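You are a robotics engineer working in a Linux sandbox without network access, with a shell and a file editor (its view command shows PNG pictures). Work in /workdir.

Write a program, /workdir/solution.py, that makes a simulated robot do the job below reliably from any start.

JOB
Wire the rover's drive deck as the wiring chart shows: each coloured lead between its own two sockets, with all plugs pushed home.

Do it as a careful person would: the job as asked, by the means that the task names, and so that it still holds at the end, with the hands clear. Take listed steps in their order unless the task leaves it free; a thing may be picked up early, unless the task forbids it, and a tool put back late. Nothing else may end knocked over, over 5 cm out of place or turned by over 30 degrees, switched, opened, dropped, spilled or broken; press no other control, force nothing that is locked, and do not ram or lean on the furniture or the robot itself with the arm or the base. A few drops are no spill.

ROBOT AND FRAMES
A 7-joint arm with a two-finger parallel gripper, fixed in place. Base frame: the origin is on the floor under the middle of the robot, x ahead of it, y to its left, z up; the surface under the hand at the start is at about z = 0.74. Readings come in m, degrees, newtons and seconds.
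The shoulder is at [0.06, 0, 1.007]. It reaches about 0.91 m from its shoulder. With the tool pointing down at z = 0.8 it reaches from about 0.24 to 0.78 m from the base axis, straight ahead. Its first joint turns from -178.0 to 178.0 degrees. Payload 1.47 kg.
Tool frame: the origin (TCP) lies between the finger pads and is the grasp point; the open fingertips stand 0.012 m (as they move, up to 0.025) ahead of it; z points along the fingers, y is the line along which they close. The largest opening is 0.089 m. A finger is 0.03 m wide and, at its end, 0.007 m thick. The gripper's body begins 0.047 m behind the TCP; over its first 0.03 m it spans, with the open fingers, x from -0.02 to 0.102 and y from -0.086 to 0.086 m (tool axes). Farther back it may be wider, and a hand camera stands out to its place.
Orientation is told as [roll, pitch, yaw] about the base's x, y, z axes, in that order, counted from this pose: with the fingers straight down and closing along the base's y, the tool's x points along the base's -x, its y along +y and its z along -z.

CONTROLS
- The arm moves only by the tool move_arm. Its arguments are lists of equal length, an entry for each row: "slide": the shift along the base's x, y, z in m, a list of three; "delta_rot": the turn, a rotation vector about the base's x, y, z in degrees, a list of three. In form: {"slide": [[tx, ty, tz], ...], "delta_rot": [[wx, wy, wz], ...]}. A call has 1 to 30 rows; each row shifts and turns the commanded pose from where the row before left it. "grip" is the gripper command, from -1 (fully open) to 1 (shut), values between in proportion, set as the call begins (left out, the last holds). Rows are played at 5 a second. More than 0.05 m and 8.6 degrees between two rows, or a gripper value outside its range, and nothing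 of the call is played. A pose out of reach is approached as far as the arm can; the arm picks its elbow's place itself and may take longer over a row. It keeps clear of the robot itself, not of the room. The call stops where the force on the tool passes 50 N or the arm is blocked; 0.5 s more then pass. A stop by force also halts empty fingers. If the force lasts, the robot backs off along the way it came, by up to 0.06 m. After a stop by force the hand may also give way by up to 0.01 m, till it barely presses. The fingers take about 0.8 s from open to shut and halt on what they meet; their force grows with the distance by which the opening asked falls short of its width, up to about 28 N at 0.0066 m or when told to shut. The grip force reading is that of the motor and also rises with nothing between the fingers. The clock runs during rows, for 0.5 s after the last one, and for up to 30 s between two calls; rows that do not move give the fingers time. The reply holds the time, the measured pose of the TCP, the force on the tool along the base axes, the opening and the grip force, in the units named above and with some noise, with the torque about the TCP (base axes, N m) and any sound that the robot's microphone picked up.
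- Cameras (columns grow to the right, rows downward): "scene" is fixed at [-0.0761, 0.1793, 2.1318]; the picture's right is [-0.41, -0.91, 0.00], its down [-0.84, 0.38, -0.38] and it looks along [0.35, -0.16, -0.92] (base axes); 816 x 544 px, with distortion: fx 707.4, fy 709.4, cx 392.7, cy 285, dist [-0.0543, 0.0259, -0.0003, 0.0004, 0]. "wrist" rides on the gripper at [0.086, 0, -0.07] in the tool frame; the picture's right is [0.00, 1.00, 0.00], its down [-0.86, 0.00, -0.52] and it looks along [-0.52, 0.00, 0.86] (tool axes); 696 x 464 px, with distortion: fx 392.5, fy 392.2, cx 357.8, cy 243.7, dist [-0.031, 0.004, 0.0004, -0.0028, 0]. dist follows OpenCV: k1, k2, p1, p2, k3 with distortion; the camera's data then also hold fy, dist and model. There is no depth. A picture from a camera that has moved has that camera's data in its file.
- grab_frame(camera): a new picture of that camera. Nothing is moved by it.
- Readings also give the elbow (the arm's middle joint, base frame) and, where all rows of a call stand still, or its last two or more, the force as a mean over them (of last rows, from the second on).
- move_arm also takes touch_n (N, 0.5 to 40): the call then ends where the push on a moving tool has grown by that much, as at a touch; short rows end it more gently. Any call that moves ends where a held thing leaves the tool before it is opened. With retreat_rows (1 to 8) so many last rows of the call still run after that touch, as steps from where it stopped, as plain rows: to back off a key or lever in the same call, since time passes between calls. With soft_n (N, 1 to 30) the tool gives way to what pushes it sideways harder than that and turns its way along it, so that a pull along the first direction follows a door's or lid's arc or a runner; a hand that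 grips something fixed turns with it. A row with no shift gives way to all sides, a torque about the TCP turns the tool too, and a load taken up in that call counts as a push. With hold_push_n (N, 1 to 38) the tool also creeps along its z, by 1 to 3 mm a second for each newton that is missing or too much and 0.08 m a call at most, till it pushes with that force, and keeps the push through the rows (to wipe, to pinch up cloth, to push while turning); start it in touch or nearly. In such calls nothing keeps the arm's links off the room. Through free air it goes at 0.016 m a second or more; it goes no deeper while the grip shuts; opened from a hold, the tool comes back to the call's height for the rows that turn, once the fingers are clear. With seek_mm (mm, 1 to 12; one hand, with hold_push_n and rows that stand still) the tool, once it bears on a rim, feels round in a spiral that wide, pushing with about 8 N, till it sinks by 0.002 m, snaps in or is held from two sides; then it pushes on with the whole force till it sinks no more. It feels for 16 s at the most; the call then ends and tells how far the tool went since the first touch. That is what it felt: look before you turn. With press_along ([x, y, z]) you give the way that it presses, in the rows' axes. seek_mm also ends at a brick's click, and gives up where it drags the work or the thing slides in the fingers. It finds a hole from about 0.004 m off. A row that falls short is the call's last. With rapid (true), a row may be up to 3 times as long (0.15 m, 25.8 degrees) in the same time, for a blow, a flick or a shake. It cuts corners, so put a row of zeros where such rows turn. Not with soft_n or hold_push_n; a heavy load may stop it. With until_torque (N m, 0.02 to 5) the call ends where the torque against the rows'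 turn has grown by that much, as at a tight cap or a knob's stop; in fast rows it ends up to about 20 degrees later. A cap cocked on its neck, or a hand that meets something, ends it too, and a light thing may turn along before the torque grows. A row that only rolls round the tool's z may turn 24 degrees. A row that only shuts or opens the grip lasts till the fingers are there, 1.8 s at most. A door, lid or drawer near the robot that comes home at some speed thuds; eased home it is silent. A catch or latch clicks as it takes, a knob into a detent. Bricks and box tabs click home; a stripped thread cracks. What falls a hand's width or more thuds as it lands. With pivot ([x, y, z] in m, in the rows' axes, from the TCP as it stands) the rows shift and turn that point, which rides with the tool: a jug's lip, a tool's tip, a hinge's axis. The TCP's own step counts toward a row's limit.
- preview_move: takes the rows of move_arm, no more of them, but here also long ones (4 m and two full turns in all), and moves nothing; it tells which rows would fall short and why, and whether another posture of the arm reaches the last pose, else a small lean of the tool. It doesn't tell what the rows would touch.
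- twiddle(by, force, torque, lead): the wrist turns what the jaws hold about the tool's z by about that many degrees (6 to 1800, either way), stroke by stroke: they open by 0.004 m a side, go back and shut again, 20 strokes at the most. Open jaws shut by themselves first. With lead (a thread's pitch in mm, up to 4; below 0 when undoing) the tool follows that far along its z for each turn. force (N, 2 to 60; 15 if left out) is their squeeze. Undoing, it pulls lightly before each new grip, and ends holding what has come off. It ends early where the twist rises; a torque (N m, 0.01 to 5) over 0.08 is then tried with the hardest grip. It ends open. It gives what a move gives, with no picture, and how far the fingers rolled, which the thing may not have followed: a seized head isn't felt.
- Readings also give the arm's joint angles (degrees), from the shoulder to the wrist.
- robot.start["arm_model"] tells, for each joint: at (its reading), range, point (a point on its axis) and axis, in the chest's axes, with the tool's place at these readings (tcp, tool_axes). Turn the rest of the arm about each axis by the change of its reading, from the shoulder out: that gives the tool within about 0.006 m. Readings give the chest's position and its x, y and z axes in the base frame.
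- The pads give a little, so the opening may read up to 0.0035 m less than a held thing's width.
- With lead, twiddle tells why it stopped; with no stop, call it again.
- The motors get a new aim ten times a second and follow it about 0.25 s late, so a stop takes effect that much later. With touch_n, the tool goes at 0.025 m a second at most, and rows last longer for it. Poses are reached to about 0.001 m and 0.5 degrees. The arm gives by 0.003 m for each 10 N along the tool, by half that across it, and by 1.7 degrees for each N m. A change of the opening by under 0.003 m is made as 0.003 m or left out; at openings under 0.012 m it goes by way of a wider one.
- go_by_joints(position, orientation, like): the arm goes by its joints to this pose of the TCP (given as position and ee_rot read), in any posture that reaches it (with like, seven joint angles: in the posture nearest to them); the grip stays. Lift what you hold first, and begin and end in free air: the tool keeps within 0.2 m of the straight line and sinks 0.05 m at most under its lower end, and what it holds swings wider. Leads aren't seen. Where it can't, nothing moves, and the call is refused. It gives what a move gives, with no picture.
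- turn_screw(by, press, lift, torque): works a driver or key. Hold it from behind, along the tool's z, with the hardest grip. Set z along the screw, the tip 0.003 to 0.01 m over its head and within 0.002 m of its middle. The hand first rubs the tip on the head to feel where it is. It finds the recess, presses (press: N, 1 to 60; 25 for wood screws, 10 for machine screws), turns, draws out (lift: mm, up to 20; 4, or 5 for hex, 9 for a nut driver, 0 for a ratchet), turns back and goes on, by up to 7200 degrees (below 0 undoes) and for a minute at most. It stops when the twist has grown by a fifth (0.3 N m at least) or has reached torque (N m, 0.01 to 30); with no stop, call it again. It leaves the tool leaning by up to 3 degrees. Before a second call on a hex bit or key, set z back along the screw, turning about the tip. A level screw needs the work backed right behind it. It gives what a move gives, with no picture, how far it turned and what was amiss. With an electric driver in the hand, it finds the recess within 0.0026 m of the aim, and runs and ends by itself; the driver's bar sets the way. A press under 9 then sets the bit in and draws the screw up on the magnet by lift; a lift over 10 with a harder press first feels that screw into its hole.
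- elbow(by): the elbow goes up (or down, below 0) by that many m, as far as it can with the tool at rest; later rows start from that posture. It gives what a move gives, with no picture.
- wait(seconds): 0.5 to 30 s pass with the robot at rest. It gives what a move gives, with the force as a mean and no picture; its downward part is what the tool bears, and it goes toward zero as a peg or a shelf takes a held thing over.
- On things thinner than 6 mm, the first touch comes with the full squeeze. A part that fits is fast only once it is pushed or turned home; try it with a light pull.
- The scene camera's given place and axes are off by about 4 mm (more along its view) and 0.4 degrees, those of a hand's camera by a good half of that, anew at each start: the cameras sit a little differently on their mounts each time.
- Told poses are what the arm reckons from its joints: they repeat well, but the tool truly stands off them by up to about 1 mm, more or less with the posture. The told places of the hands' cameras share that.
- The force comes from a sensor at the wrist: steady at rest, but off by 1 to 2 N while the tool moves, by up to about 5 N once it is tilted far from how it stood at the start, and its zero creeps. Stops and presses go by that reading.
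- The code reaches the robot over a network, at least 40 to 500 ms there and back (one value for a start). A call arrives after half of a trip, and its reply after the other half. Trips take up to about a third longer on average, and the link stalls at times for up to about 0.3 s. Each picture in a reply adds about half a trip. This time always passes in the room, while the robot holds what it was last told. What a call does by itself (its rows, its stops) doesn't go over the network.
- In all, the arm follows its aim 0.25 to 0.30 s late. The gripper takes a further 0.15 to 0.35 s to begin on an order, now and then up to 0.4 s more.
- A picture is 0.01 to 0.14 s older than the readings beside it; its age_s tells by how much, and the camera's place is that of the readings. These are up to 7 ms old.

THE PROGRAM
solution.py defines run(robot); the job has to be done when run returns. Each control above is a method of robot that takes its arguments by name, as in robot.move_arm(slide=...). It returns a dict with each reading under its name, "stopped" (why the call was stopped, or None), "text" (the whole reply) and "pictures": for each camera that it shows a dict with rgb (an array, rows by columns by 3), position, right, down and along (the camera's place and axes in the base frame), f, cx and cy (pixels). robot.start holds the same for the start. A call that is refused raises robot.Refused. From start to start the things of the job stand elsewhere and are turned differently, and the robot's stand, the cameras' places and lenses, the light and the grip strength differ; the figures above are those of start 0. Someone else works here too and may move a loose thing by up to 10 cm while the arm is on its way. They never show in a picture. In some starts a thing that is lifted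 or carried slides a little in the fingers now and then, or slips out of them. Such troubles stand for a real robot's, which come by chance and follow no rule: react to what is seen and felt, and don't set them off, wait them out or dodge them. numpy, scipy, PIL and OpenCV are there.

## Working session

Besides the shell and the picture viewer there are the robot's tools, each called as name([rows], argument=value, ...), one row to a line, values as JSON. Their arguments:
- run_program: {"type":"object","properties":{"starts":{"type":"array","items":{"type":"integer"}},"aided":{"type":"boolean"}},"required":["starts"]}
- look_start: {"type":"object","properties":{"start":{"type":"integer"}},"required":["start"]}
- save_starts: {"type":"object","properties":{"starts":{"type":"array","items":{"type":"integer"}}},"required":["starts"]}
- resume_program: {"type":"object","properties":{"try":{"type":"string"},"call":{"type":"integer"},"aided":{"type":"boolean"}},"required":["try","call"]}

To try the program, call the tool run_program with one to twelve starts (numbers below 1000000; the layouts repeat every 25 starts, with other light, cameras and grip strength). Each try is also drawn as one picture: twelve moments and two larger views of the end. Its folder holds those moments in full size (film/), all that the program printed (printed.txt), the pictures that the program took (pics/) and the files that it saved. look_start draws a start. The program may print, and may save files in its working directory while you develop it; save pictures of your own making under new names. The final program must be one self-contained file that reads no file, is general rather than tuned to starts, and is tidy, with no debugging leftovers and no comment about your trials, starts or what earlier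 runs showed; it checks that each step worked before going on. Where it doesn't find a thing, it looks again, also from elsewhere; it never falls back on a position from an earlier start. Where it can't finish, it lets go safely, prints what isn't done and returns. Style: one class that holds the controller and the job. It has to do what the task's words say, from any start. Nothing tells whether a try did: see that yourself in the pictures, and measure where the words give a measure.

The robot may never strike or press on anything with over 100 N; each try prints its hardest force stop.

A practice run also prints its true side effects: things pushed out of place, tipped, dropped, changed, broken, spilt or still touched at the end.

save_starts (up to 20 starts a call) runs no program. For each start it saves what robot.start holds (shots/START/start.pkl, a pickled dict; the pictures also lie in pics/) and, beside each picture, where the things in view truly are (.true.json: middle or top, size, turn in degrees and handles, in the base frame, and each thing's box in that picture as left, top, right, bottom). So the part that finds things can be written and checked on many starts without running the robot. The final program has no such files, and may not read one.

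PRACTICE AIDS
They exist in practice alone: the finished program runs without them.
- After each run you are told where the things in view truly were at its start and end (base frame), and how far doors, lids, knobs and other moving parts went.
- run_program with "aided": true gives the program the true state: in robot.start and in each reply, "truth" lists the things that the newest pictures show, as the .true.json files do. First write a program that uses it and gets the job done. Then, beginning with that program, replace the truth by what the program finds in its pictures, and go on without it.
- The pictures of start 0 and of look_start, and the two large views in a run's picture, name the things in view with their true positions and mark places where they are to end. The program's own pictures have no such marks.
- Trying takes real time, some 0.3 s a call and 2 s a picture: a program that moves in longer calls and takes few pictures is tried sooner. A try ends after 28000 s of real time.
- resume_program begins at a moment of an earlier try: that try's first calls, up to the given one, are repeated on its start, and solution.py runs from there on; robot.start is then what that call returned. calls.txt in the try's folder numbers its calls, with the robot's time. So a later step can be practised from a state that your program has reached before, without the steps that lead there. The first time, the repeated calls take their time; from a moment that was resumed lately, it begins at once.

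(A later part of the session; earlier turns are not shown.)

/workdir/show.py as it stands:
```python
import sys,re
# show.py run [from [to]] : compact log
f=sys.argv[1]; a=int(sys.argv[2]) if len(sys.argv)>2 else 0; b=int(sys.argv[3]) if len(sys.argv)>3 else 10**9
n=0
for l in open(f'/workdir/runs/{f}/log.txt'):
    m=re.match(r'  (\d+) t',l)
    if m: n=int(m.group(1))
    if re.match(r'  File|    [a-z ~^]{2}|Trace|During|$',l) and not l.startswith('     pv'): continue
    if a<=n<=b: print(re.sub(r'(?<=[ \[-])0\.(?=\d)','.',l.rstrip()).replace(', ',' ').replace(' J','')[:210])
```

```bash
cd /workdir && cat devtail.py m1.py | head -150; ls runs | tail -15; python3 show.py 022_start17 440 520
```

```text
# ---- development wrapper ----
import pickle, time, os, traceback, functools
np.set_printoptions(precision=4, suppress=True, linewidth=220)
LOG = open('log.txt', 'w')
def log(*a): print(*a, file=LOG, flush=True)
def short(v):
    if isinstance(v, SimpleNamespace): return 'shot' if hasattr(v, 'rgb') else short(vars(v))
    if isinstance(v, dict): return '{' + ' '.join(f'{k}:{short(x)}' for k, x in v.items()) + '}'
    if isinstance(v, (list, tuple, np.ndarray)): return '[' + ' '.join(short(x) for x in list(v)[:8]) + ']'
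    if isinstance(v, (float, np.floating)): return f'{v:.4f}' if abs(v) < 1.5 else f'{v:.1f}'
    return str(v)
class Spy:
    def __init__(s, robot): s.r = robot; s.start = robot.start; s.Refused = robot.Refused; s.n = 0; s.t = 0; s.pic = None; s.aided = 'truth' in robot.start
    def __getattr__(s, name):
        def call(**k):
            s.n += 1
            r = getattr(s.r, name)(**k)
            s.truth = r.get('truth')
            if name in ('grab_frame', 'preview_move') and 'heard' in r['text']: log('   between calls', [l for l in r['text'].split('\n') if 'heard' in l])
            if name == 'grab_frame': s.pic = r['pictures'][k['camera']]
            elif name == 'preview_move':
                if 'short' in r['text']: log('     pv', r['text'][:150])
            else:
                s.t = r['t']
                R = Rotation.from_euler('xyz', r['ee_rot'], degrees=True).as_matrix() @ tool_axes(180, 0)
                extra = [l for l in r['text'].split('\n') if not l.startswith(('joints allow', 'stops so far')) and l.split(':')[0] not in ('t','position','ee_rot','force','moment','opening','grip_force','joint angles','elbow','chest position','chest axes','mean force','mean moment')]
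                opts = ' '.join(f'{a[:4]}={short(b)}' for a, b in k.items() if a in ('grip', 'hold_push_n', 'soft_n', 'seek_mm', 'touch_n'))
                log(f"  {s.n} t{r['t']:.0f} {name[:2]}{len(k.get('slide', ''))} {opts}", short(r['position']), short(tool_angles(R).round(1) + 0.), 'F', r['force'], 'M', r['moment'], r['opening'], r['grip_force'], 'J', np.round(r['joint angles']).astype(int).tolist() if len(k.get('slide', 'x' * 20)) > 12 else '', ' '.join(extra)[:200])
            return r
        return call
class Dev(Wiring):
    shots = 0
    def look(self):
        shot = super().look(); self.shots += 1
        T = self.robot.truth or []
        q = dict(self.robot.pic); q.update(tcp=self.tcp, R=self.axes, truth=T, opening=self.state['opening'], mount=self.mount, white=self.white, deck=self.deck, skew=self.skew, chart=self.chart, seated=dict(self.seated), seats=dict(self.seats), laid=dict(self.laid), expected=dict(self.expected), held=vars(self.held).copy() if self.held else None, call=self.robot.n)
        q['rgb'] = None; cv2.imwrite(f'q{self.shots:03d}.png', self.robot.pic['rgb'][..., ::-1]); pickle.dump(q, open(f'q{self.shots:03d}.pkl', 'wb'))
        extra = ''
        if self.held:
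            P = [x for x in T if x['name'] == self.held.colour + ' plug' and np.linalg.norm(np.array(x['centre']) - self.tcp) < .07]
            mid = self.held.tip - (PINS[self.held.colour][0] - .001) * in_tool(self.held.angle); way = self.axes @ in_tool(self.held.angle)
            extra = f"believed {(mid * 1000).round(1)} a{self.held.angle:.0f} off-vertical {np.degrees(np.arccos(-way[2])):.0f}"
            for x in P[:1]: extra += f" | true {((np.array(x['centre']) - self.tcp) @ self.axes * 1000).round(1)} off-vertical {x['tilt']} at {x['centre']}"
        log('   pic', self.shots, extra)
        return shot
    def peek(self, what):
        if self.robot.aided: log('   peek', what); self.look()
    def press(self, force, slides, turns=None, **options):
        r = super().press(force, slides, turns, **options)
        return r
    def plug_in(self, name):
        self.snaps0 = self.heard['snap']; return super().plug_in(name)
    def move(self, *goals, **k):
        r = super().move(*goals, **k)
        if k.get('touch_n') in (4, 40) and self.state['stopped']: self.peek('caught')
        return r
    def stir(self, *a):
        self.peek('before stir'); super().stir(*a)
    def feel_tip(self, level):
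        super().feel_tip(level); self.peek('after feel')
    def relocate(self, shots, colour, plug):
        t = time.process_time(); fit, ok = super().relocate(shots, colour, plug); t = time.process_time() - t
        P = [x for x in self.robot.truth or [] if x['name'] == colour + ' plug' and np.linalg.norm(np.array(x['centre']) - fit[:3]) < .04]
        log('   refit', ok, short(fit), f'{t:.1f}s', *[f"err {((fit[:3] - .001 * plug_axes(fit)[:, 0] - x['centre']) * 1000).round(1)} yaw {wrap(2 * (fit[3] - x['yaw'] - 90)) / 2:.0f} true dip {90 - x['tilt']}" for x in P])
        return fit, ok
def traced(name):
    inner = getattr(Dev, name)
    def call(self, *a, **k):
        if name not in QUIET: log(f'{name}', short(a), f'call {self.robot.n}')
        try: r = inner(self, *a, **k)
        except Trouble as e: log(f'{name} !! {e}'); raise
        if r is not None: log(f' {name} ->', short(r[:4] if name in ('entries', 'lay_ways') else r))
        return r
    setattr(Dev, name, call)
QUIET = ('lay_ways', 'find_plugs')
for name in QUIET + ('wire_end', 'take', 'bring_first', 'bring_second', 'plug_in', 'swivel', 'put_back', 'unplug', 'check_seats', 'feel_tip', 'rock_home', 'stir', 'disentangle', 'set_in', 'unwind_'):
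    if hasattr(Dev, name): traced(name)
START = int(os.getcwd().split('start')[-1].split('_')[0]) if 'start' in os.getcwd() else -1
def run(robot):
    w = Dev(Spy(robot))
    try: w.run()
    except Exception: log(traceback.format_exc()); print('CRASH')
    log('deck', w.deck, w.skew, w.mount, w.chart, w.heard)
    print(len(w.seated), w.heard)
021_start5
021_start6
021_start8
022_start1
022_start14
022_start17
022_start2
022_start20
022_start21
022_start22
022_start23
022_start24
022_start3
022_start5
022_start6
  440 t799 mo3 grip=0.4151 [.3197 -.2182 .8054] [-90.4 43.2] F [.5 -.2 -1.0] M [-.07 .04 -.07] .026 .0
  441 t801 mo3 touc=8 [.3179 -.2210 .7754] [-90.0 43.2] F [.4 -.1 -1.0] M [-.08 .03 -.06] .026 .0
  442 t802 mo1 grip=1.0000 [.3179 -.2209 .7755] [-90.0 43.2] F [.3 -.1 -1.2] M [-.12 .03 -.06] .016 27.9
  443 t804 mo2  [.3184 -.2209 .8162] [-90.5 43.2] F [.4 .1 -1.4] M [-.15 .03 -.06] .016 27.9
bring_second [RADIO 8] call 443
  445 t807 mo13  [.4083 -.1199 .8644] [-76.8 -25.9] F [.7 -.8 .2] M [.09 .05 .02] .016 28.2 [-12 3 -17 132 22 66 34]
plug_in [RADIO] call 445
   pic 75 believed [-6.   0.  26.2] a30 off-vertical 4
set_in [[.4040 -.1050 .7724] -76.8 -25.9] call 446
  447 t809 mo2  [.4073 -.1194 .8377] [-76.8 -25.9] F [.5 -1.0 .2] M [.12 .03 .0] .016 27.9
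  448 t810 mo2 touc=6 [.4077 -.1197 .8226] [-76.8 -25.9] F [.7 -1.0 .1] M [.13 .05 .02] .016 27.8
  449 t815 mo3 hold=28 seek=6 soft=1 [.4097 -.1242 .8041] [-76.4 -31.0] F [1.1 -.5 .8] M [.11 -.01 -.01] .016 28.2  the tool went since the first touch: [.0012 -.003 -.0125] heard: snap stopped in row 3: it san
 set_in -> True
  450 t816 mo4 hold=2 soft=1 [.4097 -.1242 .8041] [-76.3 -31.1] F [.1 -.1 3.2] M [.16 .06 .01] .016 27.8
  451 t818 mo1 grip=0.4151 [.4097 -.1240 .8032] [-76.3 -31.1] F [.6 -.6 .4] M [.07 .03 .01] .026 .1
  452 t819 mo3  [.4101 -.1243 .8395] [-76.3 -30.9] F [.6 -.6 .4] M [.07 .04 .01] .026 .1
disentangle [] call 452
  453 t825 mo7 touc=4 [.4271 -.1917 .9316] [-76.2 10.0] F [.7 -.4 -.3] M [.07 .07 -.02] .026 .0
  454 t826 mo4  [.4265 -.1920 1.0126] [-76.1 10.0] F [.7 -.5 -.3] M [.09 .08 -.03] .026 .1
wire_end [red] call 454
take [red] call 454
  455 t829 go0  [.4340 .3197 1.1694] [89.9 17.8] F [.8 -1.0 .2] M [.17 .08 .02] .026 .0 [38 -4 -4 92 15 82 -57]
   pic 76
  457 t834 go0  [.4336 -.2203 1.1695] [-90.3 18.0] F [.6 -.5 -.4] M [.07 .05 -.04] .026 .0 [-36 -13 12 101 -14 85 67]
   pic 77
 find_plugs -> [[[.4685 .0079 .7571 43.2 136.8 -6.8]] shot]
  460 t838 mo10 grip=0.4151 [.5432 -.0873 .9197] [-136.6 25.0] F [.3 -.3 -.3] M [.03 .03 -.04] .026 .1
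   pic 78
   refit True [.4683 .0034 .7646 45.5 144.8 -11.2] .3s err [ .9 -2.   5.2] yaw -4 true dip 33
take !! the plug is out of reach
wire_end !! the plug is out of reach
wire_end [red] call 461
take [red] call 461
disentangle [] call 461
  462 t843 mo4 touc=4 [.4919 -.1352 .9335] [-136.6 24.9] F [.3 -.4 -.3] M [.06 .03 -.04] .026 .1
  463 t845 mo4  [.4921 -.1350 1.0125] [-136.5 24.9] F [.4 -.5 -.7] M [.07 .07 -.05] .026 .0
  464 t847 go0  [.4340 -.2207 1.1695] [-90.0 18.1] F [.6 -.6 -.4] M [.09 .05 -.02] .026 .0 [-38 -13 14 101 -14 85 66]
   pic 79
 find_plugs -> [[[.4684 .0082 .7557 225.7 38.4 -3.7]] shot]
  467 t851 mo10 grip=0.4151 [.5478 -.0826 .9193] [-134.3 25.0] F [.4 -.4 -.2] M [.06 .05 -.06] .026 .1
   pic 80
   refit True [.4683 .0036 .7637 227.0 32.7 -10.0] .3s err [ .9 -1.8  4.3] yaw -3 true dip 33
take !! the plug is out of reach
wire_end !! the plug is out of reach
wire_end [red] call 468
take [red] call 468
disentangle [] call 468
  469 t857 mo4 touc=4 [.4981 -.1321 .9321] [-134.3 24.9] F [.3 -.4 -.4] M [.05 .04 -.04] .026 .1
  470 t858 mo4  [.4982 -.1324 1.0133] [-134.2 24.9] F [.4 -.5 -.6] M [.06 .06 -.06] .026 .1
  471 t861 go0  [.4333 -.2206 1.1692] [-90.2 17.8] F [.6 -.3 -.6] M [.03 .07 -.04] .026 .0 [-35 -13 11 101 -14 85 67]
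   pic 81
 find_plugs -> [[[.4685 .0084 .7569 43.5 137.4 -6.1]] shot]
  474 t865 mo10 grip=0.4151 [.5445 -.0855 .9200] [-136.3 25.2] F [.4 -.4 -.5] M [.05 .05 -.05] .026 .0
   pic 82
   refit True [.4682 .0032 .7652 46.3 146.9 -11.6] .2s err [ .8 -2.2  5.7] yaw -4 true dip 33
take !! the plug is out of reach
wire_end !! the plug is out of reach
wire_end [red] call 475
unplug [1] call 475
  477 t869 mo11 grip=0.3251 [.4131 .1104 .8481] [-101.0 .1000] F [.7 -.6 .0] M [.12 .07 -.01] .03 .0
  478 t871 mo2 touc=12 [.4139 .1103 .8076] [-101.1 .0000] F [.8 -.5 .6] M [.1 .09 -.01] .03 .0
  479 t873 mo1 grip=1.0000 [.4140 .1102 .8079] [-101.1 .0000] F [.8 -.7 .6] M [.1 .1 -.01] .016 28.1
  480 t875 mo7  [.4138 .1097 .8205] [-101.1 .0000] F [.6 -.8 -.3] M [.11 .07 -.02] .016 27.8  heard: pop
  481 t876 mo2  [.4131 .1094 .8518] [-100.7 -.1000] F [.7 -2.1 -1.8] M [.15 .09 -.04] .016 27.3
disentangle [] call 481
  482 t878 mo3 touc=4 [.4126 .1095 .8629] [-100.7 -.1000] F [1.1 -2.7 -2.6] M [.12 .11 -.05] .016 27.8  stopped in row 1: the force on the tool changed by as much as was asked; the commanded pose now lies on th
   peek caught
   pic 83 believed [-4.   0.  21.5] a0 off-vertical 0 | true [-3.5  .3 21.9] off-vertical 1 at [.413 .113 .841]
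  484 t879 mo2 touc=8 [.4129 .1097 .8524] [-100.6 .0000] F [.7 -.6 -.1] M [.13 .08 -.02] .016 28.1
  485 t881 mo4 touc=4 [.4141 .1143 .8571] [-100.6 -.1000] F [.8 -2.1 -2.2] M [.12 .09 -.05] .016 28.2  stopped in row 1: the force on the tool changed by as much as was asked; the commanded pose now lies on the
   peek caught
   pic 84 believed [-4.   0.  21.5] a0 off-vertical 0 | true [-3.8 -.2 22.1] off-vertical 1 at [.415 .118 .835]
  487 t882 mo2 touc=8 [.4131 .1093 .8522] [-100.6 .0000] F [.5 -.4 -.2] M [.1 .06 -.01] .016 27.9
  488 t886 mo5 touc=4 [.4455 .0707 .8871] [-101.0 4.3] F [-.2 -.1 -1.8] M [.08 .1 -.04] .016 27.5  stopped in row 3: the force on the tool changed by as much as was asked; the commanded pose now lies on the row
   peek caught
   pic 85 believed [-4.   0.  21.5] a0 off-vertical 4 | true [-4.  -.1 21.9] off-vertical 4 at [.446 .073 .865]
  490 t890 mo3 touc=8 [.4141 .1081 .8510] [-100.9 .5000] F [1.0 -1.1 -.5] M [.14 .09 -.01] .016 27.6
  491 t892 mo5 touc=4 [.3999 .1007 .8614] [-100.9 1.6] F [2.0 -2.0 -2.3] M [.12 .09 -.03] .016 28.2  stopped in row 1: the force on the tool changed by as much as was asked; the commanded pose now lies on the r
   peek caught
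   pic 86 believed [-4.   0.  21.5] a0 off-vertical 2 | true [-3.9  .6 21.3] off-vertical 2 at [.4 .104 .84]
  493 t894 mo2 touc=8 [.4133 .1105 .8530] [-100.4 -.3000] F [1.0 -.8 -.5] M [.11 .1 -.01] .016 28.0
  494 t898 mo6 touc=4 [.4015 .0478 .8818] [-100.5 11.4] F [.9 .7 -2.0] M [.09 .09 -.03] .016 28.0  stopped in row 3: the force on the tool changed by as much as was asked; the commanded pose now lies on the row
   peek caught
   pic 87 believed [-4.   0.  21.5] a0 off-vertical 11 | true [-3.4  .2 21.5] off-vertical 11 at [.401 .047 .86]
  496 t902 mo3 touc=8 [.4132 .1091 .8521] [-101.0 .1000] F [1.0 -1.6 -.9] M [.13 .08 -.04] .016 27.7
  497 t905 mo5 touc=40 [.4053 .1010 .8853] [-101.6 -.3000] F [1.3 -1.4 -1.6] M [.1 .09 -.04] .016 27.8  heard: pop stopped in row 2: the force on the tool changed by as much as was asked; the commanded pose now
   peek caught
   pic 88 believed [-4.   0.  21.5] a0 off-vertical 2 | true [-3.9 -.6 21.3] off-vertical 1 at [.406 .105 .864]
  499 t907 mo5  [.4139 .1101 .8518] [-100.6 -.1000] F [.5 -.5 -.4] M [.09 .04 .0] .016 27.8
disentangle !! a cord has caught on the hand
unplug !! a cord has caught on the hand
wire_end !! a cord has caught on the hand
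wire_end [red] call 499
bring_first [1] call 499
 lay_ways -> [94.0 90.0 86.0 82.0]
  501 t910 mo30  [.3744 .0817 .9622] [-104.6 5.0] F [6.1 -4.0 -11.0] M [.04 .36 -.17] .016 27.6 [-12 -19 24 134 8 77 111] stopped in row 7: the force on the tool passed its limit at 67 N (the readings are from 
  502 t913 mo8 soft=3 [.3754 .0815 .9616] [-104.4 4.9] F [4.7 -3.3 -9.1] M [.04 .28 -.14] .016 28.3
bring_first !! the hand did not get where it was going
wire_end !! the hand did not get where it was going
wire_end [red] call 502
bring_first [1] call 502
 lay_ways -> [78.0 82.0 66.0 70.0]
wire_end [red] call 504
put_back [] call 504
wire_end [red] call 506
put_back [] call 506
wire_end [red] call 508
put_back [] call 508
wire_end [red] call 510
put_back [] call 510
wire_end [red] call 512
put_back [] call 512
wire_end [red] call 514
put_back [] call 514
wire_end [red] call 516
put_back [] call 516
wire_end [red] call 518
put_back [] call 518
wire_end [red] call 520
put_back [] call 520
wire_end [red] call 522
put_back [] call 522
wire_end [red] call 524
put_back [] call 524
wire_end [red] call 526
put_back [] call 526
wire_end [red] call 528
put_back [] call 528
wire_end [red] call 530
put_back [] call 530
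wire_end [red] call 532
put_back [] call 532
put_back [] call 534
```

```bash
cd /workdir && python3 show.py 022_start20 85 135; ls runs/022_start20 | head -30; cat mont.py
```

```text
  85 t140 mo3 touc=8 [.5798 .2309 .7670] [10.7 56.2] F [.3 .4 -.8] M [-.01 -.17 -.07] .0259 .1
  86 t142 mo1 grip=1.0000 [.5795 .2312 .7671] [10.6 56.2] F [.2 .5 -1.0] M [-.01 -.14 -.06] .016 27.8
  87 t143 mo2  [.5790 .2310 .8070] [10.7 56.2] F [-.3 .7 -1.5] M [-.03 -.19 -.1] .016 27.8
bring_first [4] call 87
 lay_ways -> [-78.2 -82.2 -74.2 -86.2]
  89 t150 mo30  [.5249 -.1221 .9127] [101.8 35.7] F [-.8 1.1 .4] M [-.16 -.11 -.05] .016 28.3 [-12 23 -19 99 33 87 -143]
  90 t154 mo13  [.5261 -.0636 .8601] [50.7 -30.1] F [.0 -.2 -.3] M [.02 .0 -.01] .016 27.1 [22 24 -23 107 -15 71 -43]
plug_in [4] call 90
   pic 21 believed [-5.8  0.  26.1] a34 off-vertical 4 | true [-6.6  .5 24.8] off-vertical 4 at [.515 -.078 .842]
set_in [[.5153 -.0772 .7723] 50.7 -30.1] call 91
  92 t155 mo2  [.5256 -.0649 .8328] [50.1 -30.0] F [-.3 .6 -.3] M [-.09 -.03 .04] .016 27.3
  93 t156 mo2 touc=6 [.5262 -.0644 .8175] [50.7 -30.0] F [-.3 .0 -.2] M [.01 -.04 .01] .016 28.1
  94 t163 mo3 hold=28 seek=6 soft=1 [.5285 -.0612 .8024] [50.3 -36.2] F [.1 .1 -1.6] M [-.04 -.08 .06] .016 27.9  the tool went since the first touch: [.002 .0033 -.0096] heard: snap stopped in row 3: it sank a
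 set_in -> True
  95 t164 mo4 hold=2 soft=1 [.5287 -.0612 .8024] [50.2 -36.4] F [-1.7 .6 2.3] M [-.08 -.01 .03] .016 27.7
  96 t166 mo1 grip=0.4151 [.5287 -.0609 .8019] [50.2 -36.3] F [-.8 .8 1.0] M [.0 .0 .02] .0259 .7
  97 t167 mo3  [.5281 -.0610 .8363] [50.3 -36.2] F [-.5 -.2 -.2] M [.0 -.05 .02] .0259 .1
  98 t170 mo6  [.5284 -.0603 1.0125] [50.4 -15.2] F [-.6 -.1 -.1] M [.01 -.08 .01] .0259 .0
wire_end [green] call 98
take [green] call 98
  99 t173 go0  [.5363 -.2704 1.1693] [-90.3 18.0] F [-.2 -.7 -.3] M [.07 -.03 .0] .0259 .0 [-10 11 -15 74 -14 88 66]
   pic 22
  101 t177 go0  [.5357 .2698 1.1691] [90.0 17.8] F [-.2 -.1 .2] M [.01 -.04 -.02] .0259 .0 [6 11 19 74 12 88 -65]
   pic 23
 find_plugs -> [[[.3241 -.2244 .7497 183.4 -8.7 -5.8]] shot]
  104 t184 mo30 grip=0.4151 [.3823 -.2351 .9773] [-129.4 19.9] F [-.7 -.2 -.5] M [.0 -.09 .02] .0259 .0 [-64 -14 36 128 -13 67 105]
  105 t187 mo10 grip=0.4151 [.3485 -.3428 .9081] [-176.7 42.0] F [-.6 1.0 -.3] M [-.11 -.04 .1] .0259 .1
   pic 24
   refit True [.3233 -.2249 .7478 182.1 -.0748 -.0089] .5s err [ 2.3 -.9 -.2] yaw 1 true dip 0
  108 t189 mo5 grip=0.4151 [.3691 -.2224 .8312] [-177.7 60.1] F [-1.1 1.4 -.3] M [-.1 -.05 .18] .0259 .0
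   pic 25
   refit True [.3227 -.2251 .7478 182.5 -.0080 .0015] .6s err [ 1.7 -1.1 -.2] yaw 2 true dip 0
  111 t192 mo3 grip=0.4151 [.3527 -.2244 .7938] [-177.7 60.1] F [-.7 1.8 -.1] M [-.12 -.04 .23] .0259 .1
  112 t194 mo3 touc=8 [.3406 -.2241 .7660] [-177.2 60.1] F [-.5 1.6 -.2] M [-.11 -.02 .2] .0259 .0
  113 t195 mo1 grip=1.0000 [.3407 -.2241 .7661] [-177.2 60.1] F [-.7 1.4 .2] M [-.11 -.04 .2] .016 27.9
  114 t196 mo2  [.3421 -.2249 .8060] [-177.6 59.9] F [-.9 1.5 -.8] M [-.11 .02 .19] .016 28.1
bring_first [5] call 114
 lay_ways -> [97.8 101.8 89.8 93.8]
  116 t203 mo30  [.4570 .2046 .9434] [-82.2 45.1] F [-.2 -.8 -1.2] M [-.03 -.03 .01] .016 27.6 [2 25 52 104 -47 100 148] heard: thud
  117 t207 mo16  [.4669 .0509 .8592] [-126.3 -25.9] F [-.6 .3 -.5] M [-.04 -.09 -.06] .016 27.1 [-30 -9 32 149 52 32 85]
plug_in [5] call 117
   pic 26 believed [-6.4  0.  25.6] a30 off-vertical 4 | true [-5.5  .4 25.1] off-vertical 4 at [.476 .064 .839]
set_in [[.4755 .0644 .7724] -126.3 -25.9] call 118
  119 t208 mo2  [.4659 .0524 .8343] [-126.3 -25.9] F [-.2 .0 -.3] M [.0 -.04 -.02] .016 27.9
  120 t210 mo2 touc=6 [.4665 .0517 .8177] [-126.2 -26.3] F [-.4 .6 -.3] M [-.09 -.06 -.05] .016 28.2
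  121 t217 mo3 hold=28 seek=6 soft=1 [.4645 .0490 .8035] [-125.7 -33.1] F [-.2 .8 -.6] M [-.03 -.09 -.08] .016 27.9  the tool went since the first touch: [-.0028 -.0021 -.0105] heard: snap stopped in row 3: it 
 set_in -> True
  122 t218 mo4 hold=2 soft=1 [.4645 .0489 .8035] [-125.6 -33.2] F [-1.4 .9 2.1] M [.02 -.09 -.05] .016 27.8
  123 t220 mo1 grip=0.4151 [.4643 .0488 .8026] [-125.6 -32.7] F [-.1 .1 -.2] M [-.01 -.04 -.03] .0259 .2
  124 t221 mo3  [.4636 .0487 .8372] [-125.6 -32.7] F [-.4 .5 -.3] M [-.05 -.07 -.07] .0259 .1
  125 t223 mo6  [.4640 .0488 1.0134] [-125.9 -15.2] F [-.3 .0 -.4] M [.0 -.07 -.02] .0259 .1
wire_end [blue] call 125
take [blue] call 125
  126 t227 go0  [.5359 .2694 1.1690] [90.0 18.3] F [-.4 .2 -.4] M [-.01 -.06 -.03] .0259 .1 [6 11 20 75 13 88 -65]
   pic 27
 find_plugs -> [[[.7241 .3845 .7478 .5666 -.0131 .0039] [.4500 .3895 .7478 178.7 .0004 -.0059]] shot]
  131 t232 mo18 grip=0.4151 [.7042 .5046 .9059] [.4000 41.4] F [-.1 -.4 -.4] M [.05 -.06 .02] .0259 .1 [48 61 -9 48 -29 44 61]
   pic 28
   refit True [.7234 .3849 .7478 .0312 -.0978 -.0023] .4s err [-.6  .9 -.2] yaw 1 true dip 0
  134 t235 mo5 grip=0.4151 [.6780 .3849 .8307] [.2000 60.5] F [.0 .1 -1.1] M [-.02 -.16 -.04] .0259 .1
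   pic 29
   refit True [.7231 .3848 .7478 .0637 -.0932 -.0020] .6s err [-.9  .8 -.2] yaw 1 true dip 0
calls.txt
film
film.png
log.txt
pics
printed.txt
q001.pkl
q001.png
q002.pkl
q002.png
q003.pkl
q003.png
q004.pkl
q004.png
q005.pkl
q005.png
q006.pkl
q006.png
q007.pkl
q007.png
q008.pkl
q008.png
q009.pkl
q009.png
q010.pkl
q010.png
q011.pkl
q011.png
q012.pkl
q012.png
import sys,cv2,numpy as np,glob,pickle
def mont(files,out,cols=2,w=None):
    ims=[]
    for f in files:
        im=pickle.load(open(f,'rb'))['rgb'][:,:,::-1].copy() if f.endswith('.pkl') else cv2.imread(f)
        W=w or 696; im=cv2.resize(im,(W,W*2//3),interpolation=cv2.INTER_AREA)
        cv2.putText(im,f.split('/')[-1][:-4],(4,14),0,.5,(0,255,255),1); ims.append(im)
    while len(ims)%cols: ims.append(ims[0]*0)
    cv2.imwrite(out,np.vstack([np.hstack(ims[i:i+cols]) for i in range(0,len(ims),cols)]))
if __name__=='__main__':
    mont(sys.argv[4:],sys.argv[1],int(sys.argv[2]),int(sys.argv[3]))
```

```bash
cd /workdir && python3 mont.py v/a.png 2 696 runs/022_start20/q022.png runs/022_start20/q024.png runs/022_start20/q025.png runs/022_start20/q026.png runs/022_start20/q027.png runs/022_start20/q036.png
```

```text
(no output)
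```

View /workdir/v/a.png

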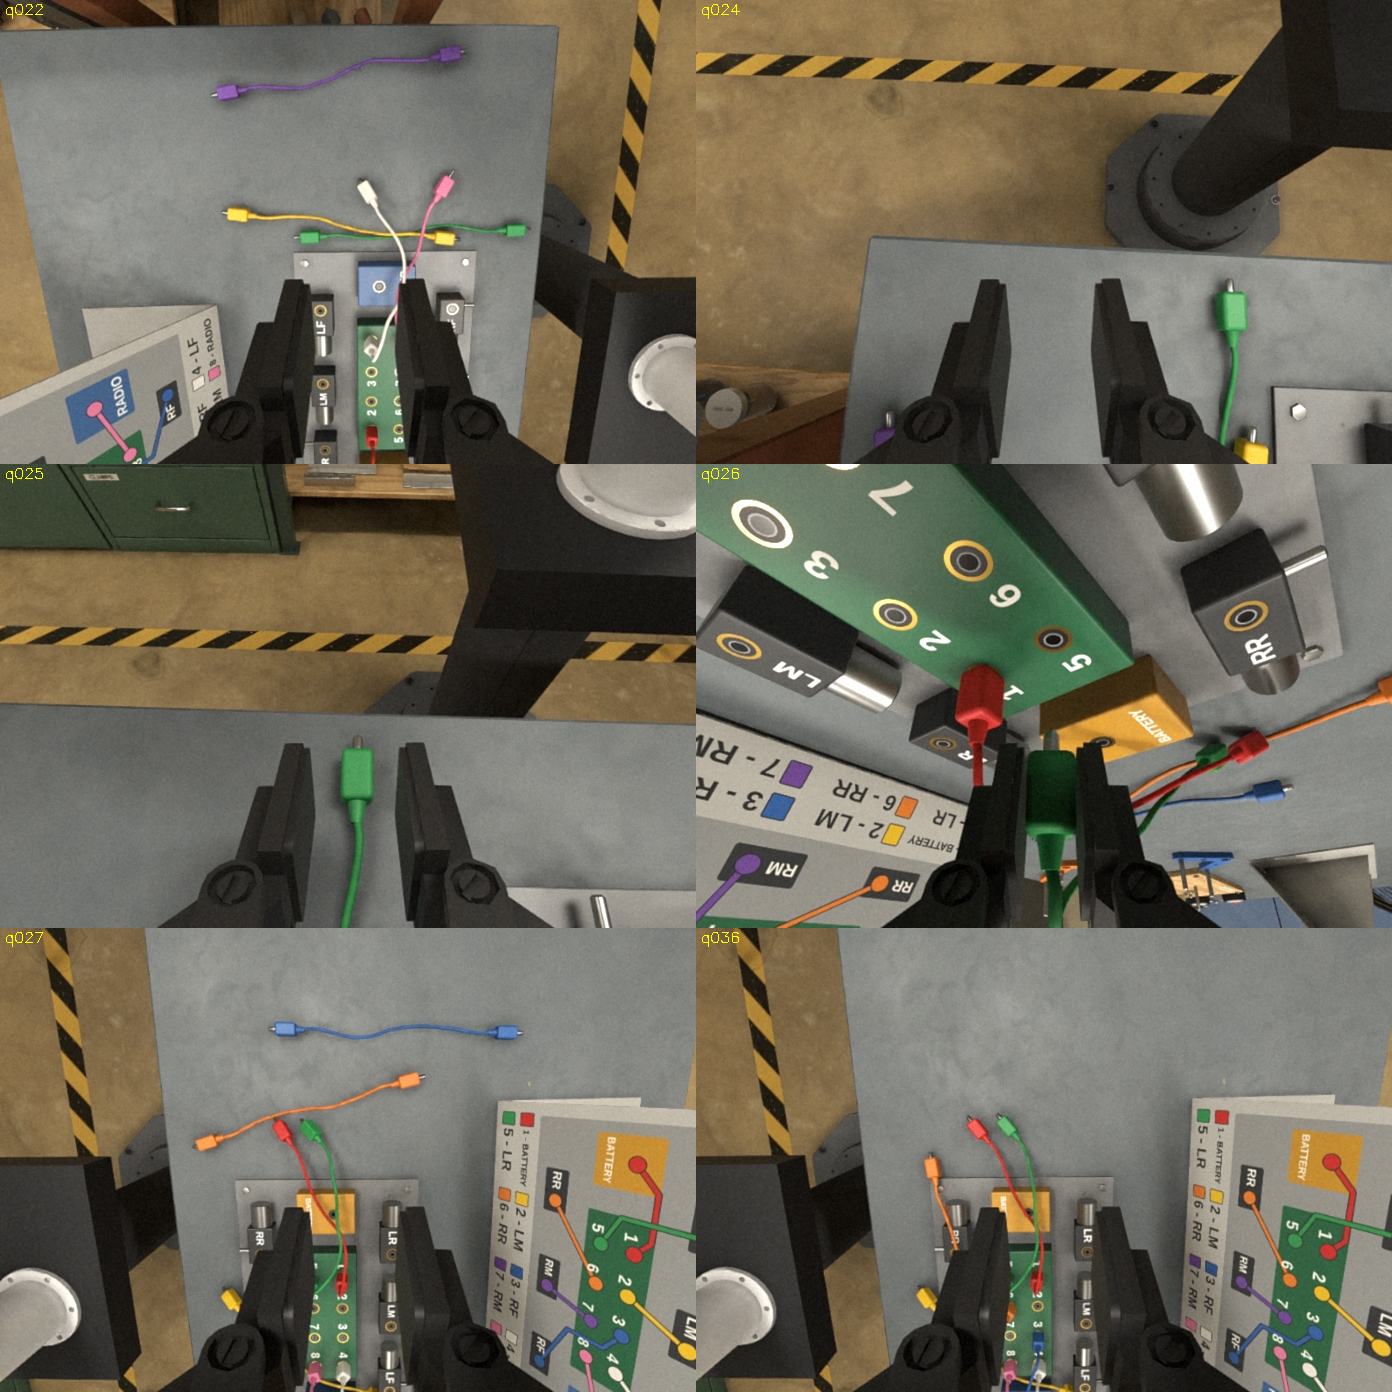

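```bash
cd /workdir && grep -n "pic \|^take\|^bring" runs/022_start20/log.txt | head -40 | cut -c1-120; python3 mont.py v/a.png 2 696 runs/022_start20/q008.png runs/022_start20/q010.png runs/022_start20/q014.png runs/022_start20/q018.png runs/022_start17/q076.png runs/022_start17/q078.png
```

```text
2:   pic 1 
4:   pic 2 
6:   pic 3 
8:   pic 4 
10:   pic 5 
12:   pic 6 
14:   pic 7 
17:   pic 8 
19:   pic 9 
21:take [red] call 19
23:   pic 10 
26:   pic 11 
29:   pic 12 
35:bring_first [1] call 34
40:   pic 13 believed [-6.2  0.  26.7] a30 off-vertical 4 | true [-5.6 -0.2 25.9] off-vertical 4 at [0.516, 0.065, 0.841
51:take [pink] call 45
53:   pic 14 
56:   pic 15 
59:   pic 16 
65:bring_first [8] call 60
71:   pic 17 believed [-6.   0.  26.6] a30 off-vertical 4
82:take [white] call 72
84:   pic 18 
87:   pic 19 
90:   pic 20 
96:bring_first [4] call 87
101:   pic 21 believed [-5.8  0.  26.1] a34 off-vertical 4 | true [-6.6  0.5 24.8] off-vertical 4 at [0.515, -0.078, 0.8
112:take [green] call 98
114:   pic 22 
116:   pic 23 
120:   pic 24 
123:   pic 25 
129:bring_first [5] call 114
134:   pic 26 believed [-6.4  0.  25.6] a30 off-vertical 4 | true [-5.5  0.4 25.1] off-vertical 4 at [0.476, 0.064, 0.83
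145:take [blue] call 125
147:   pic 27 
150:   pic 28 
153:   pic 29 
159:bring_first [3] call 140
164:   pic 30 believed [-5.8  0.  26.1] a30 off-vertical 4 | true [-6.7 -1.  26.2] off-vertical 4 at [0.514, -0.032, 0.8
```

View /workdir/v/a.png

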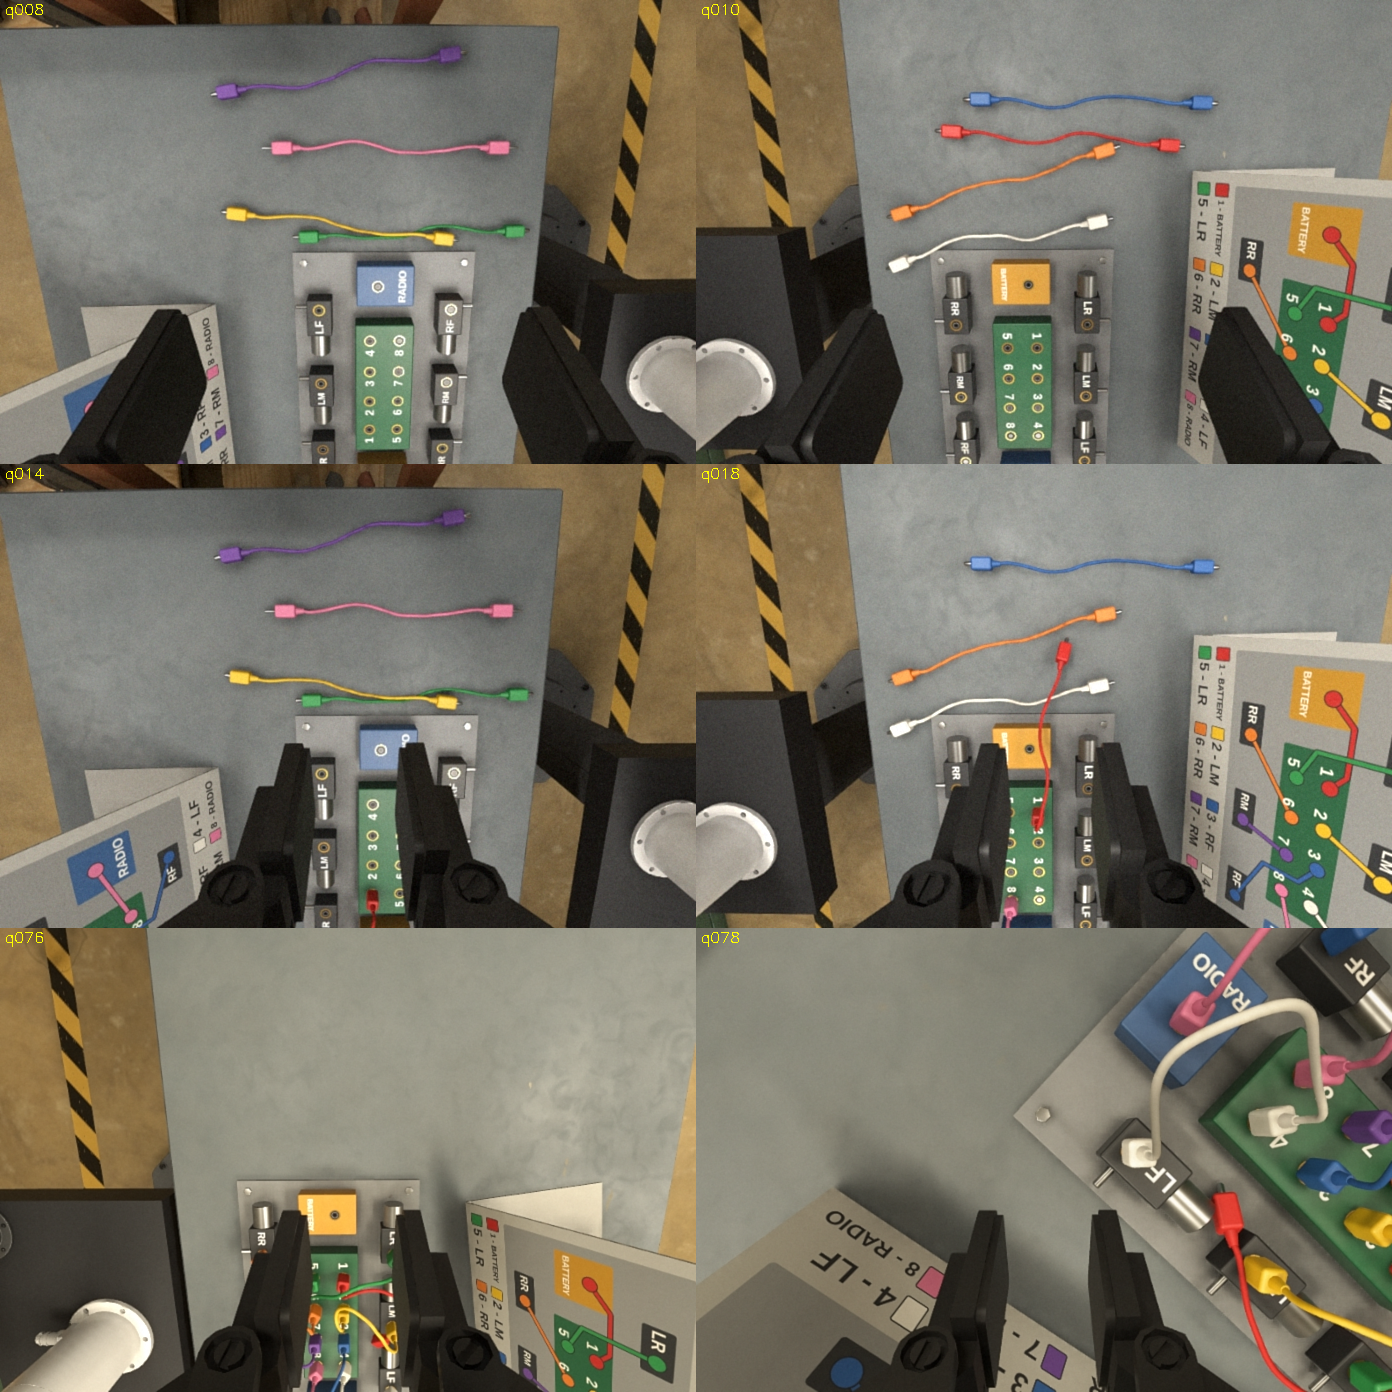

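```bash
cd /workdir && python3 show.py 022_start17 205 345 | grep -v "^  [0-9]* t.*mo[123] " | cut -c1-200
```

```text
bring_first [2] call 207
 lay_ways -> [74.0 70.0 66.0 78.0]
  209 t380 mo30  [.4500 .1921 .9513] [-105.9 40.0] F [.0 .4 -.9] M [-.11 .03 -.02] .016 27.9 [-84 -50 100 97 14 95 116]
  210 t383 mo14  [.4126 .0526 .8616] [-94.5 -26.0] F [.5 -.3 .0] M [.05 .04 .01] .016 28.3 [-48 -15 43 149 47 54 56]
plug_in [2] call 210
   pic 38 believed [-5.7  0.  27. ] a30 off-vertical 4 | true [-5.8 -.1 25.7] off-vertical 4 at [.414 .069 .841]
set_in [[.4142 .0667 .7721] -94.5 -26.0] call 211
 set_in -> True
  215 t392 mo4 hold=2 soft=1 [.4140 .0486 .8057] [-93.4 -30.6] F [.6 -.3 .8] M [.07 .06 .03] .016 28.3
  218 t397 mo6  [.4137 .0486 1.0118] [-93.5 -14.9] F [.4 -.3 -.1] M [.07 .04 -.01] .026 .0
wire_end [purple] call 218
take [purple] call 218
  219 t400 go0  [.4344 -.2198 1.1694] [-90.0 17.8] F [.3 -.2 -.4] M [.03 .04 -.03] .026 .1 [-34 -13 10 101 -14 85 67]
   pic 39
 find_plugs -> [[[.5945 -.3942 .7499 -2.7 -9.0 -8.2] [.3228 -.3685 .7478 176.1 .0059 .0035]] shot]
  224 t406 mo18 grip=0.4151 [.3335 -.4901 .9056] [175.9 42.2] F [.0 -.4 -.4] M [.08 .02 -.08] .026 .0 [-42 48 -11 62 -22 101 134]
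   pic 40
   refit True [.3227 -.3688 .7478 175.9 -.0967 -.0038] .5s
  227 t408 mo5 grip=0.4151 [.3509 -.4362 .8849] [175.9 54.7] F [1.4 -.2 1.7] M [.01 .06 -.07] .026 .0  stopped in row 4: the force on the tool passed its limit at 73 N (the readings are from after the
  228 t411 mo8 soft=3 [.3500 -.4366 .8847] [175.6 54.5] F [-.1 -.1 -.1] M [.06 .01 -.08] .0336 .2
take !! the hand did not get where it was going
wire_end !! the hand did not get where it was going
wire_end [purple] call 228
take [purple] call 228
  229 t413 mo6  [.3498 -.4368 1.0121] [175.7 30.0] F [-.1 -.2 -.2] M [.06 -.01 -.05] .0336 .1
  230 t415 go0  [.4339 -.2197 1.1691] [-89.9 18.1] F [.3 .0 -.5] M [.01 .03 -.03] .0336 .2 [-33 -13 10 101 -14 85 67]
   pic 41
 find_plugs -> [[[.5949 -.3944 .7498 356.7 -8.5 -8.1] [.3233 -.3685 .7478 175.9 .0050 .0043]] shot]
  235 t420 mo17 grip=0.4151 [.5697 -.5146 .9089] [-3.7 41.9] F [.6 -.4 -.4] M [.06 .03 .01] .0256 .1 [-67 39 22 87 34 32 -76]
   pic 42
   refit True [.5957 -.3946 .7478 356.1 -.0557 .0001] .5s
  238 t423 mo5 grip=0.4151 [.5608 -.4501 .8849] [-5.8 58.9] F [1.6 .5 -.9] M [-.04 .0 -.13] .0256 .1  stopped in row 5: the force on the tool passed its limit at 56 N (the readings are from after the 
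  239 t425 mo8 soft=3 [.5599 -.4511 .8841] [-5.7 58.7] F [1.0 .4 .4] M [.0 -.03 -.01] .0325 .1
take !! the hand did not get where it was going
wire_end !! the hand did not get where it was going
wire_end [purple] call 239
take [purple] call 239
  240 t428 mo6  [.5597 -.4515 1.0121] [-5.7 29.8] F [.6 -.1 -.1] M [.03 .06 -.01] .0325 .1
  241 t431 go0  [.4338 -.2205 1.1691] [-90.0 18.3] F [.3 -.2 -.5] M [.03 .05 -.03] .0325 .1 [-35 -13 11 101 -14 85 67]
   pic 43
 find_plugs -> [[[.5950 -.3942 .7500 357.1 -9.5 -8.7] [.3233 -.3685 .7478 176.1 .0055 .0044]] shot]
  246 t436 mo18 grip=0.4151 [.3287 -.4887 .9088] [176.0 39.7] F [.1 -.2 -.1] M [.04 .01 -.05] .0264 .1 [-43 44 -10 67 -22 97 135]
   pic 44
   refit True [.3229 -.3688 .7478 175.7 -.0863 -.0022] .4s
  249 t439 mo5 grip=0.4151 [.3390 -.3703 .8393] [175.9 40.1] F [.0 -.6 -.4] M [.1 .02 -.09] .0264 .1
   pic 45
   refit True [.3226 -.3690 .7478 175.7 .0302 -.0018] .7s
bring_first [7] call 255
 lay_ways -> [-114.0 -110.0 -106.0 -118.0]
  257 t454 mo30  [.3051 -.2616 1.1392] [-11.9 2.8] F [.7 -.1 -.5] M [.02 .09 -.03] .016 27.2 [-27 -25 -15 112 -5 89 -29]
  258 t460 mo29  [.3759 .0163 .8603] [93.9 -16.2] F [.5 -.1 -.6] M [.02 .07 -.05] .016 28.0 [6 -19 6 156 -20 47 -68]
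plug_in [7] call 258
   pic 46 believed [-2.3  0.  26.2] a50 off-vertical 34
set_in [[.3744 .0198 .7724] 93.9 -16.2] call 259
swivel [33.8 93.9 [.3744 .0198 .7724]] call 261
  262 t465 mo7 hold=13 [.3757 .0184 .8114] [93.7 -16.8] F [-2.7 -9.0 15.3] M [-.33 .18 -.03] .016 28.1
  263 t467 mo5 hold=13 grip=0.7075 [.3757 .0185 .8114] [93.4 -17.0] F [-1.6 -8.8 12.8] M [-.37 .14 -.02] .016 17.1
  264 t470 mo11 hold=13 [.3742 .0362 .8075] [93.8 -17.2] F [-1.0 -8.0 11.9] M [-.45 .07 -.06] .016 14.9
  265 t472 mo5 hold=10 grip=1.0000 soft=1 [.3742 .0352 .8068] [93.8 -15.5] F [.3 -1.5 8.4] M [-.2 .06 -.05] .016 27.8
rock_home [93.9 7] call 265
  266 t474 mo7 hold=35 soft=1 [.3742 .0350 .8034] [93.7 -15.9] F [-1.3 -.4 34.4] M [-.37 .1 -.08] .016 27.8  heard: snap
 set_in -> True
  267 t476 mo4 hold=2 soft=1 [.3742 .0345 .8035] [94.1 -15.2] F [.2 .1 8.3] M [-.09 .03 -.04] .016 27.9
  270 t481 mo6  [.3719 .0330 1.0124] [94.0 -14.7] F [.6 -.2 -.7] M [.02 .08 -.06] .026 .0
wire_end [purple] call 270
take [purple] call 270
  271 t485 go0  [.4341 -.2208 1.1691] [-90.1 17.9] F [.3 -.1 -.4] M [.01 .04 -.04] .026 .0 [-30 -13 7 100 -15 85 68]
   pic 47
 find_plugs -> [[[.3004 -.1771 .7478 241.9 -.0083 -.0002]] shot]
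  274 t488 mo9 grip=0.4151 [.4132 -.2200 .9087] [-117.8 42.3] F [-.1 .2 -1.2] M [-.11 .03 -.01] .026 .0
   pic 48
   refit True [.3027 -.1783 .7549 236.7 16.6 -4.5] .4s
  277 t491 mo4 grip=0.4151 [.3127 -.1621 .8475] [-123.5 43.1] F [.3 .1 -.9] M [-.08 .07 -.05] .026 .0
   pic 49
   refit True [.3016 -.1777 .7518 233.9 22.6 .2680] .7s
bring_second [RM 7] call 283
  285 t505 mo30  [.3044 .0356 .9406] [75.3 -22.2] F [.5 -.3 -.5] M [.04 .05 -.05] .016 28.4 [31 -33 -6 151 -20 78 -42]
  286 t507 mo6  [.3026 .0534 .8612] [98.6 -25.9] F [.4 -.1 -.9] M [-.03 .05 -.05] .016 27.8
plug_in [RM] call 286
   pic 50 believed [-6.   0.  25.3] a30 off-vertical 4
set_in [[.3064 .0377 .7725] 98.6 -25.9] call 287
 set_in -> True
  291 t517 mo4 hold=2 soft=1 [.3050 .0555 .8024] [97.5 -30.7] F [-.7 -.8 2.8] M [-.01 -.01 -.06] .016 28.0
disentangle [] call 293
  294 t525 mo7 touc=4 [.2962 .1251 .9323] [97.7 9.9] F [.7 -.6 -.2] M [.1 .08 -.01] .026 .0
  295 t527 mo4  [.2964 .1248 1.0124] [97.6 9.9] F [.6 -.5 -.2] M [.1 .06 -.01] .026 .0
wire_end [yellow] call 295
take [yellow] call 295
  296 t529 go0  [.4342 .3193 1.1690] [90.0 18.0] F [.7 -.4 .0] M [.07 .08 .0] .026 .0 [45 -4 -11 92 14 82 -57]
   pic 51
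 find_plugs -> [[[.4644 .2591 .7478 71.9 -.0016 -.0020]] shot]
  299 t533 mo10 grip=0.4151 [.5750 .2115 .9112] [72.1 34.0] F [.7 -.8 .3] M [.09 .07 .04] .026 .1
   pic 52
   refit True [.4638 .2598 .7548 65.0 37.3 -5.4] .6s err [-1.5  0.  -.6] yaw -9 true dip 40
  302 t536 mo5 grip=0.4151 [.4696 .2735 .8485] [65.0 22.8] F [.9 -.5 .2] M [.08 .1 .03] .026 .0
   pic 53
   refit True [.4644 .2597 .7557 65.5 38.9 -5.2] .5s err [-.9  0.   .3] yaw -8 true dip 40
bring_second [LM 2] call 308
  310 t548 mo17  [.4969 .0352 .8607] [-9.7 -26.0] F [.4 -.2 -.1] M [.05 .02 -.05] .016 28.3 [26 24 -27 106 14 80 2]
plug_in [LM] call 310
   pic 54 believed [-5.8  0.  25.8] a30 off-vertical 4 | true [ 7.9 -.6 32.5] off-vertical 15 at [.49 .037 .828]
set_in [[.4819 .0376 .7725] -9.7 -26.0] call 311
set_in !! the pin slid away from the socket
  315 t565 mo5  [.5091 .0340 .8636] [-10.0 -26.1] F [.3 -.3 -.4] M [.07 .01 -.07] .016 27.8
disentangle [] call 315
plug_in !! the pin slid away from the socket
wire_end !! the pin slid away from the socket
wire_end [yellow] call 316
bring_second [LM 2] call 316
  318 t572 mo10  [.4917 .0252 .8602] [-54.7 -26.1] F [.4 -.6 .1] M [.09 .01 -.05] .016 27.9
plug_in [LM] call 318
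   pic 55 believed [-5.8  0.  25.8] a30 off-vertical 4 | true [ 6.3 -0.  31.7] off-vertical 6 at [.487 .032 .829]
set_in [[.4817 .0377 .7725] -54.7 -26.1] call 319
 set_in -> True
  323 t589 mo4 hold=2 soft=1 [.4898 .0297 .8163] [-54.2 -30.9] F [.2 -.5 .5] M [.09 .03 -.03] .016 27.8
disentangle [] call 325
  326 t597 mo7 touc=4 [.5305 -.0270 .9324] [-54.3 10.0] F [.5 -.6 -.5] M [.09 .04 -.02] .026 .0
  327 t598 mo4  [.5300 -.0271 1.0116] [-54.3 10.1] F [.7 -.3 -.5] M [.06 .07 -.04] .026 .0
wire_end [orange] call 327
take [orange] call 327
  328 t602 go0  [.4339 .3198 1.1694] [89.8 17.8] F [.7 -.5 .0] M [.09 .07 .0] .026 .1 [49 -4 -15 92 14 82 -56]
   pic 56
 find_plugs -> [[[.4182 .2789 .7520 86.8 26.7 -4.7]] shot]
  331 t606 mo9 grip=0.4151 [.5376 .2629 .9161] [87.1 33.7] F [1.0 -.8 .2] M [.1 .09 .05] .026 .1
   pic 57
   refit True [.4184 .2792 .7520 85.9 26.3 -5.6] .2s err [-.6 -.7 -.6] yaw -2 true dip 26
  334 t608 mo5 grip=0.4151 [.4178 .2756 .8465] [86.0 33.8] F [.8 -.7 .2] M [.09 .07 .04] .026 .1
   pic 58
   refit True [.4190 .2792 .7533 85.5 26.0 -4.0] .4s err [-.1 -.7  .7] yaw -2 true dip 26
bring_second [RR 6] call 340
  342 t619 mo14  [.2978 .1598 .8611] [121.0 -25.8] F [.7 .0 -1.0] M [-.03 .06 -.05] .016 27.8 [39 -21 11 157 -26 54 -54]
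plug_in [RR] call 342
   pic 59 believed [-5.7  0.  26.2] a30 off-vertical 4
set_in [[.3062 .1478 .7724] 121.0 -25.8] call 343
```

```bash
cd /workdir && python3 mont.py v/a.png 2 696 runs/022_start17/q051.png runs/022_start17/q052.png runs/022_start17/q053.png runs/022_start17/q054.png runs/022_start17/q055.png runs/022_start17/q056.png
```

```text
(no output)
```

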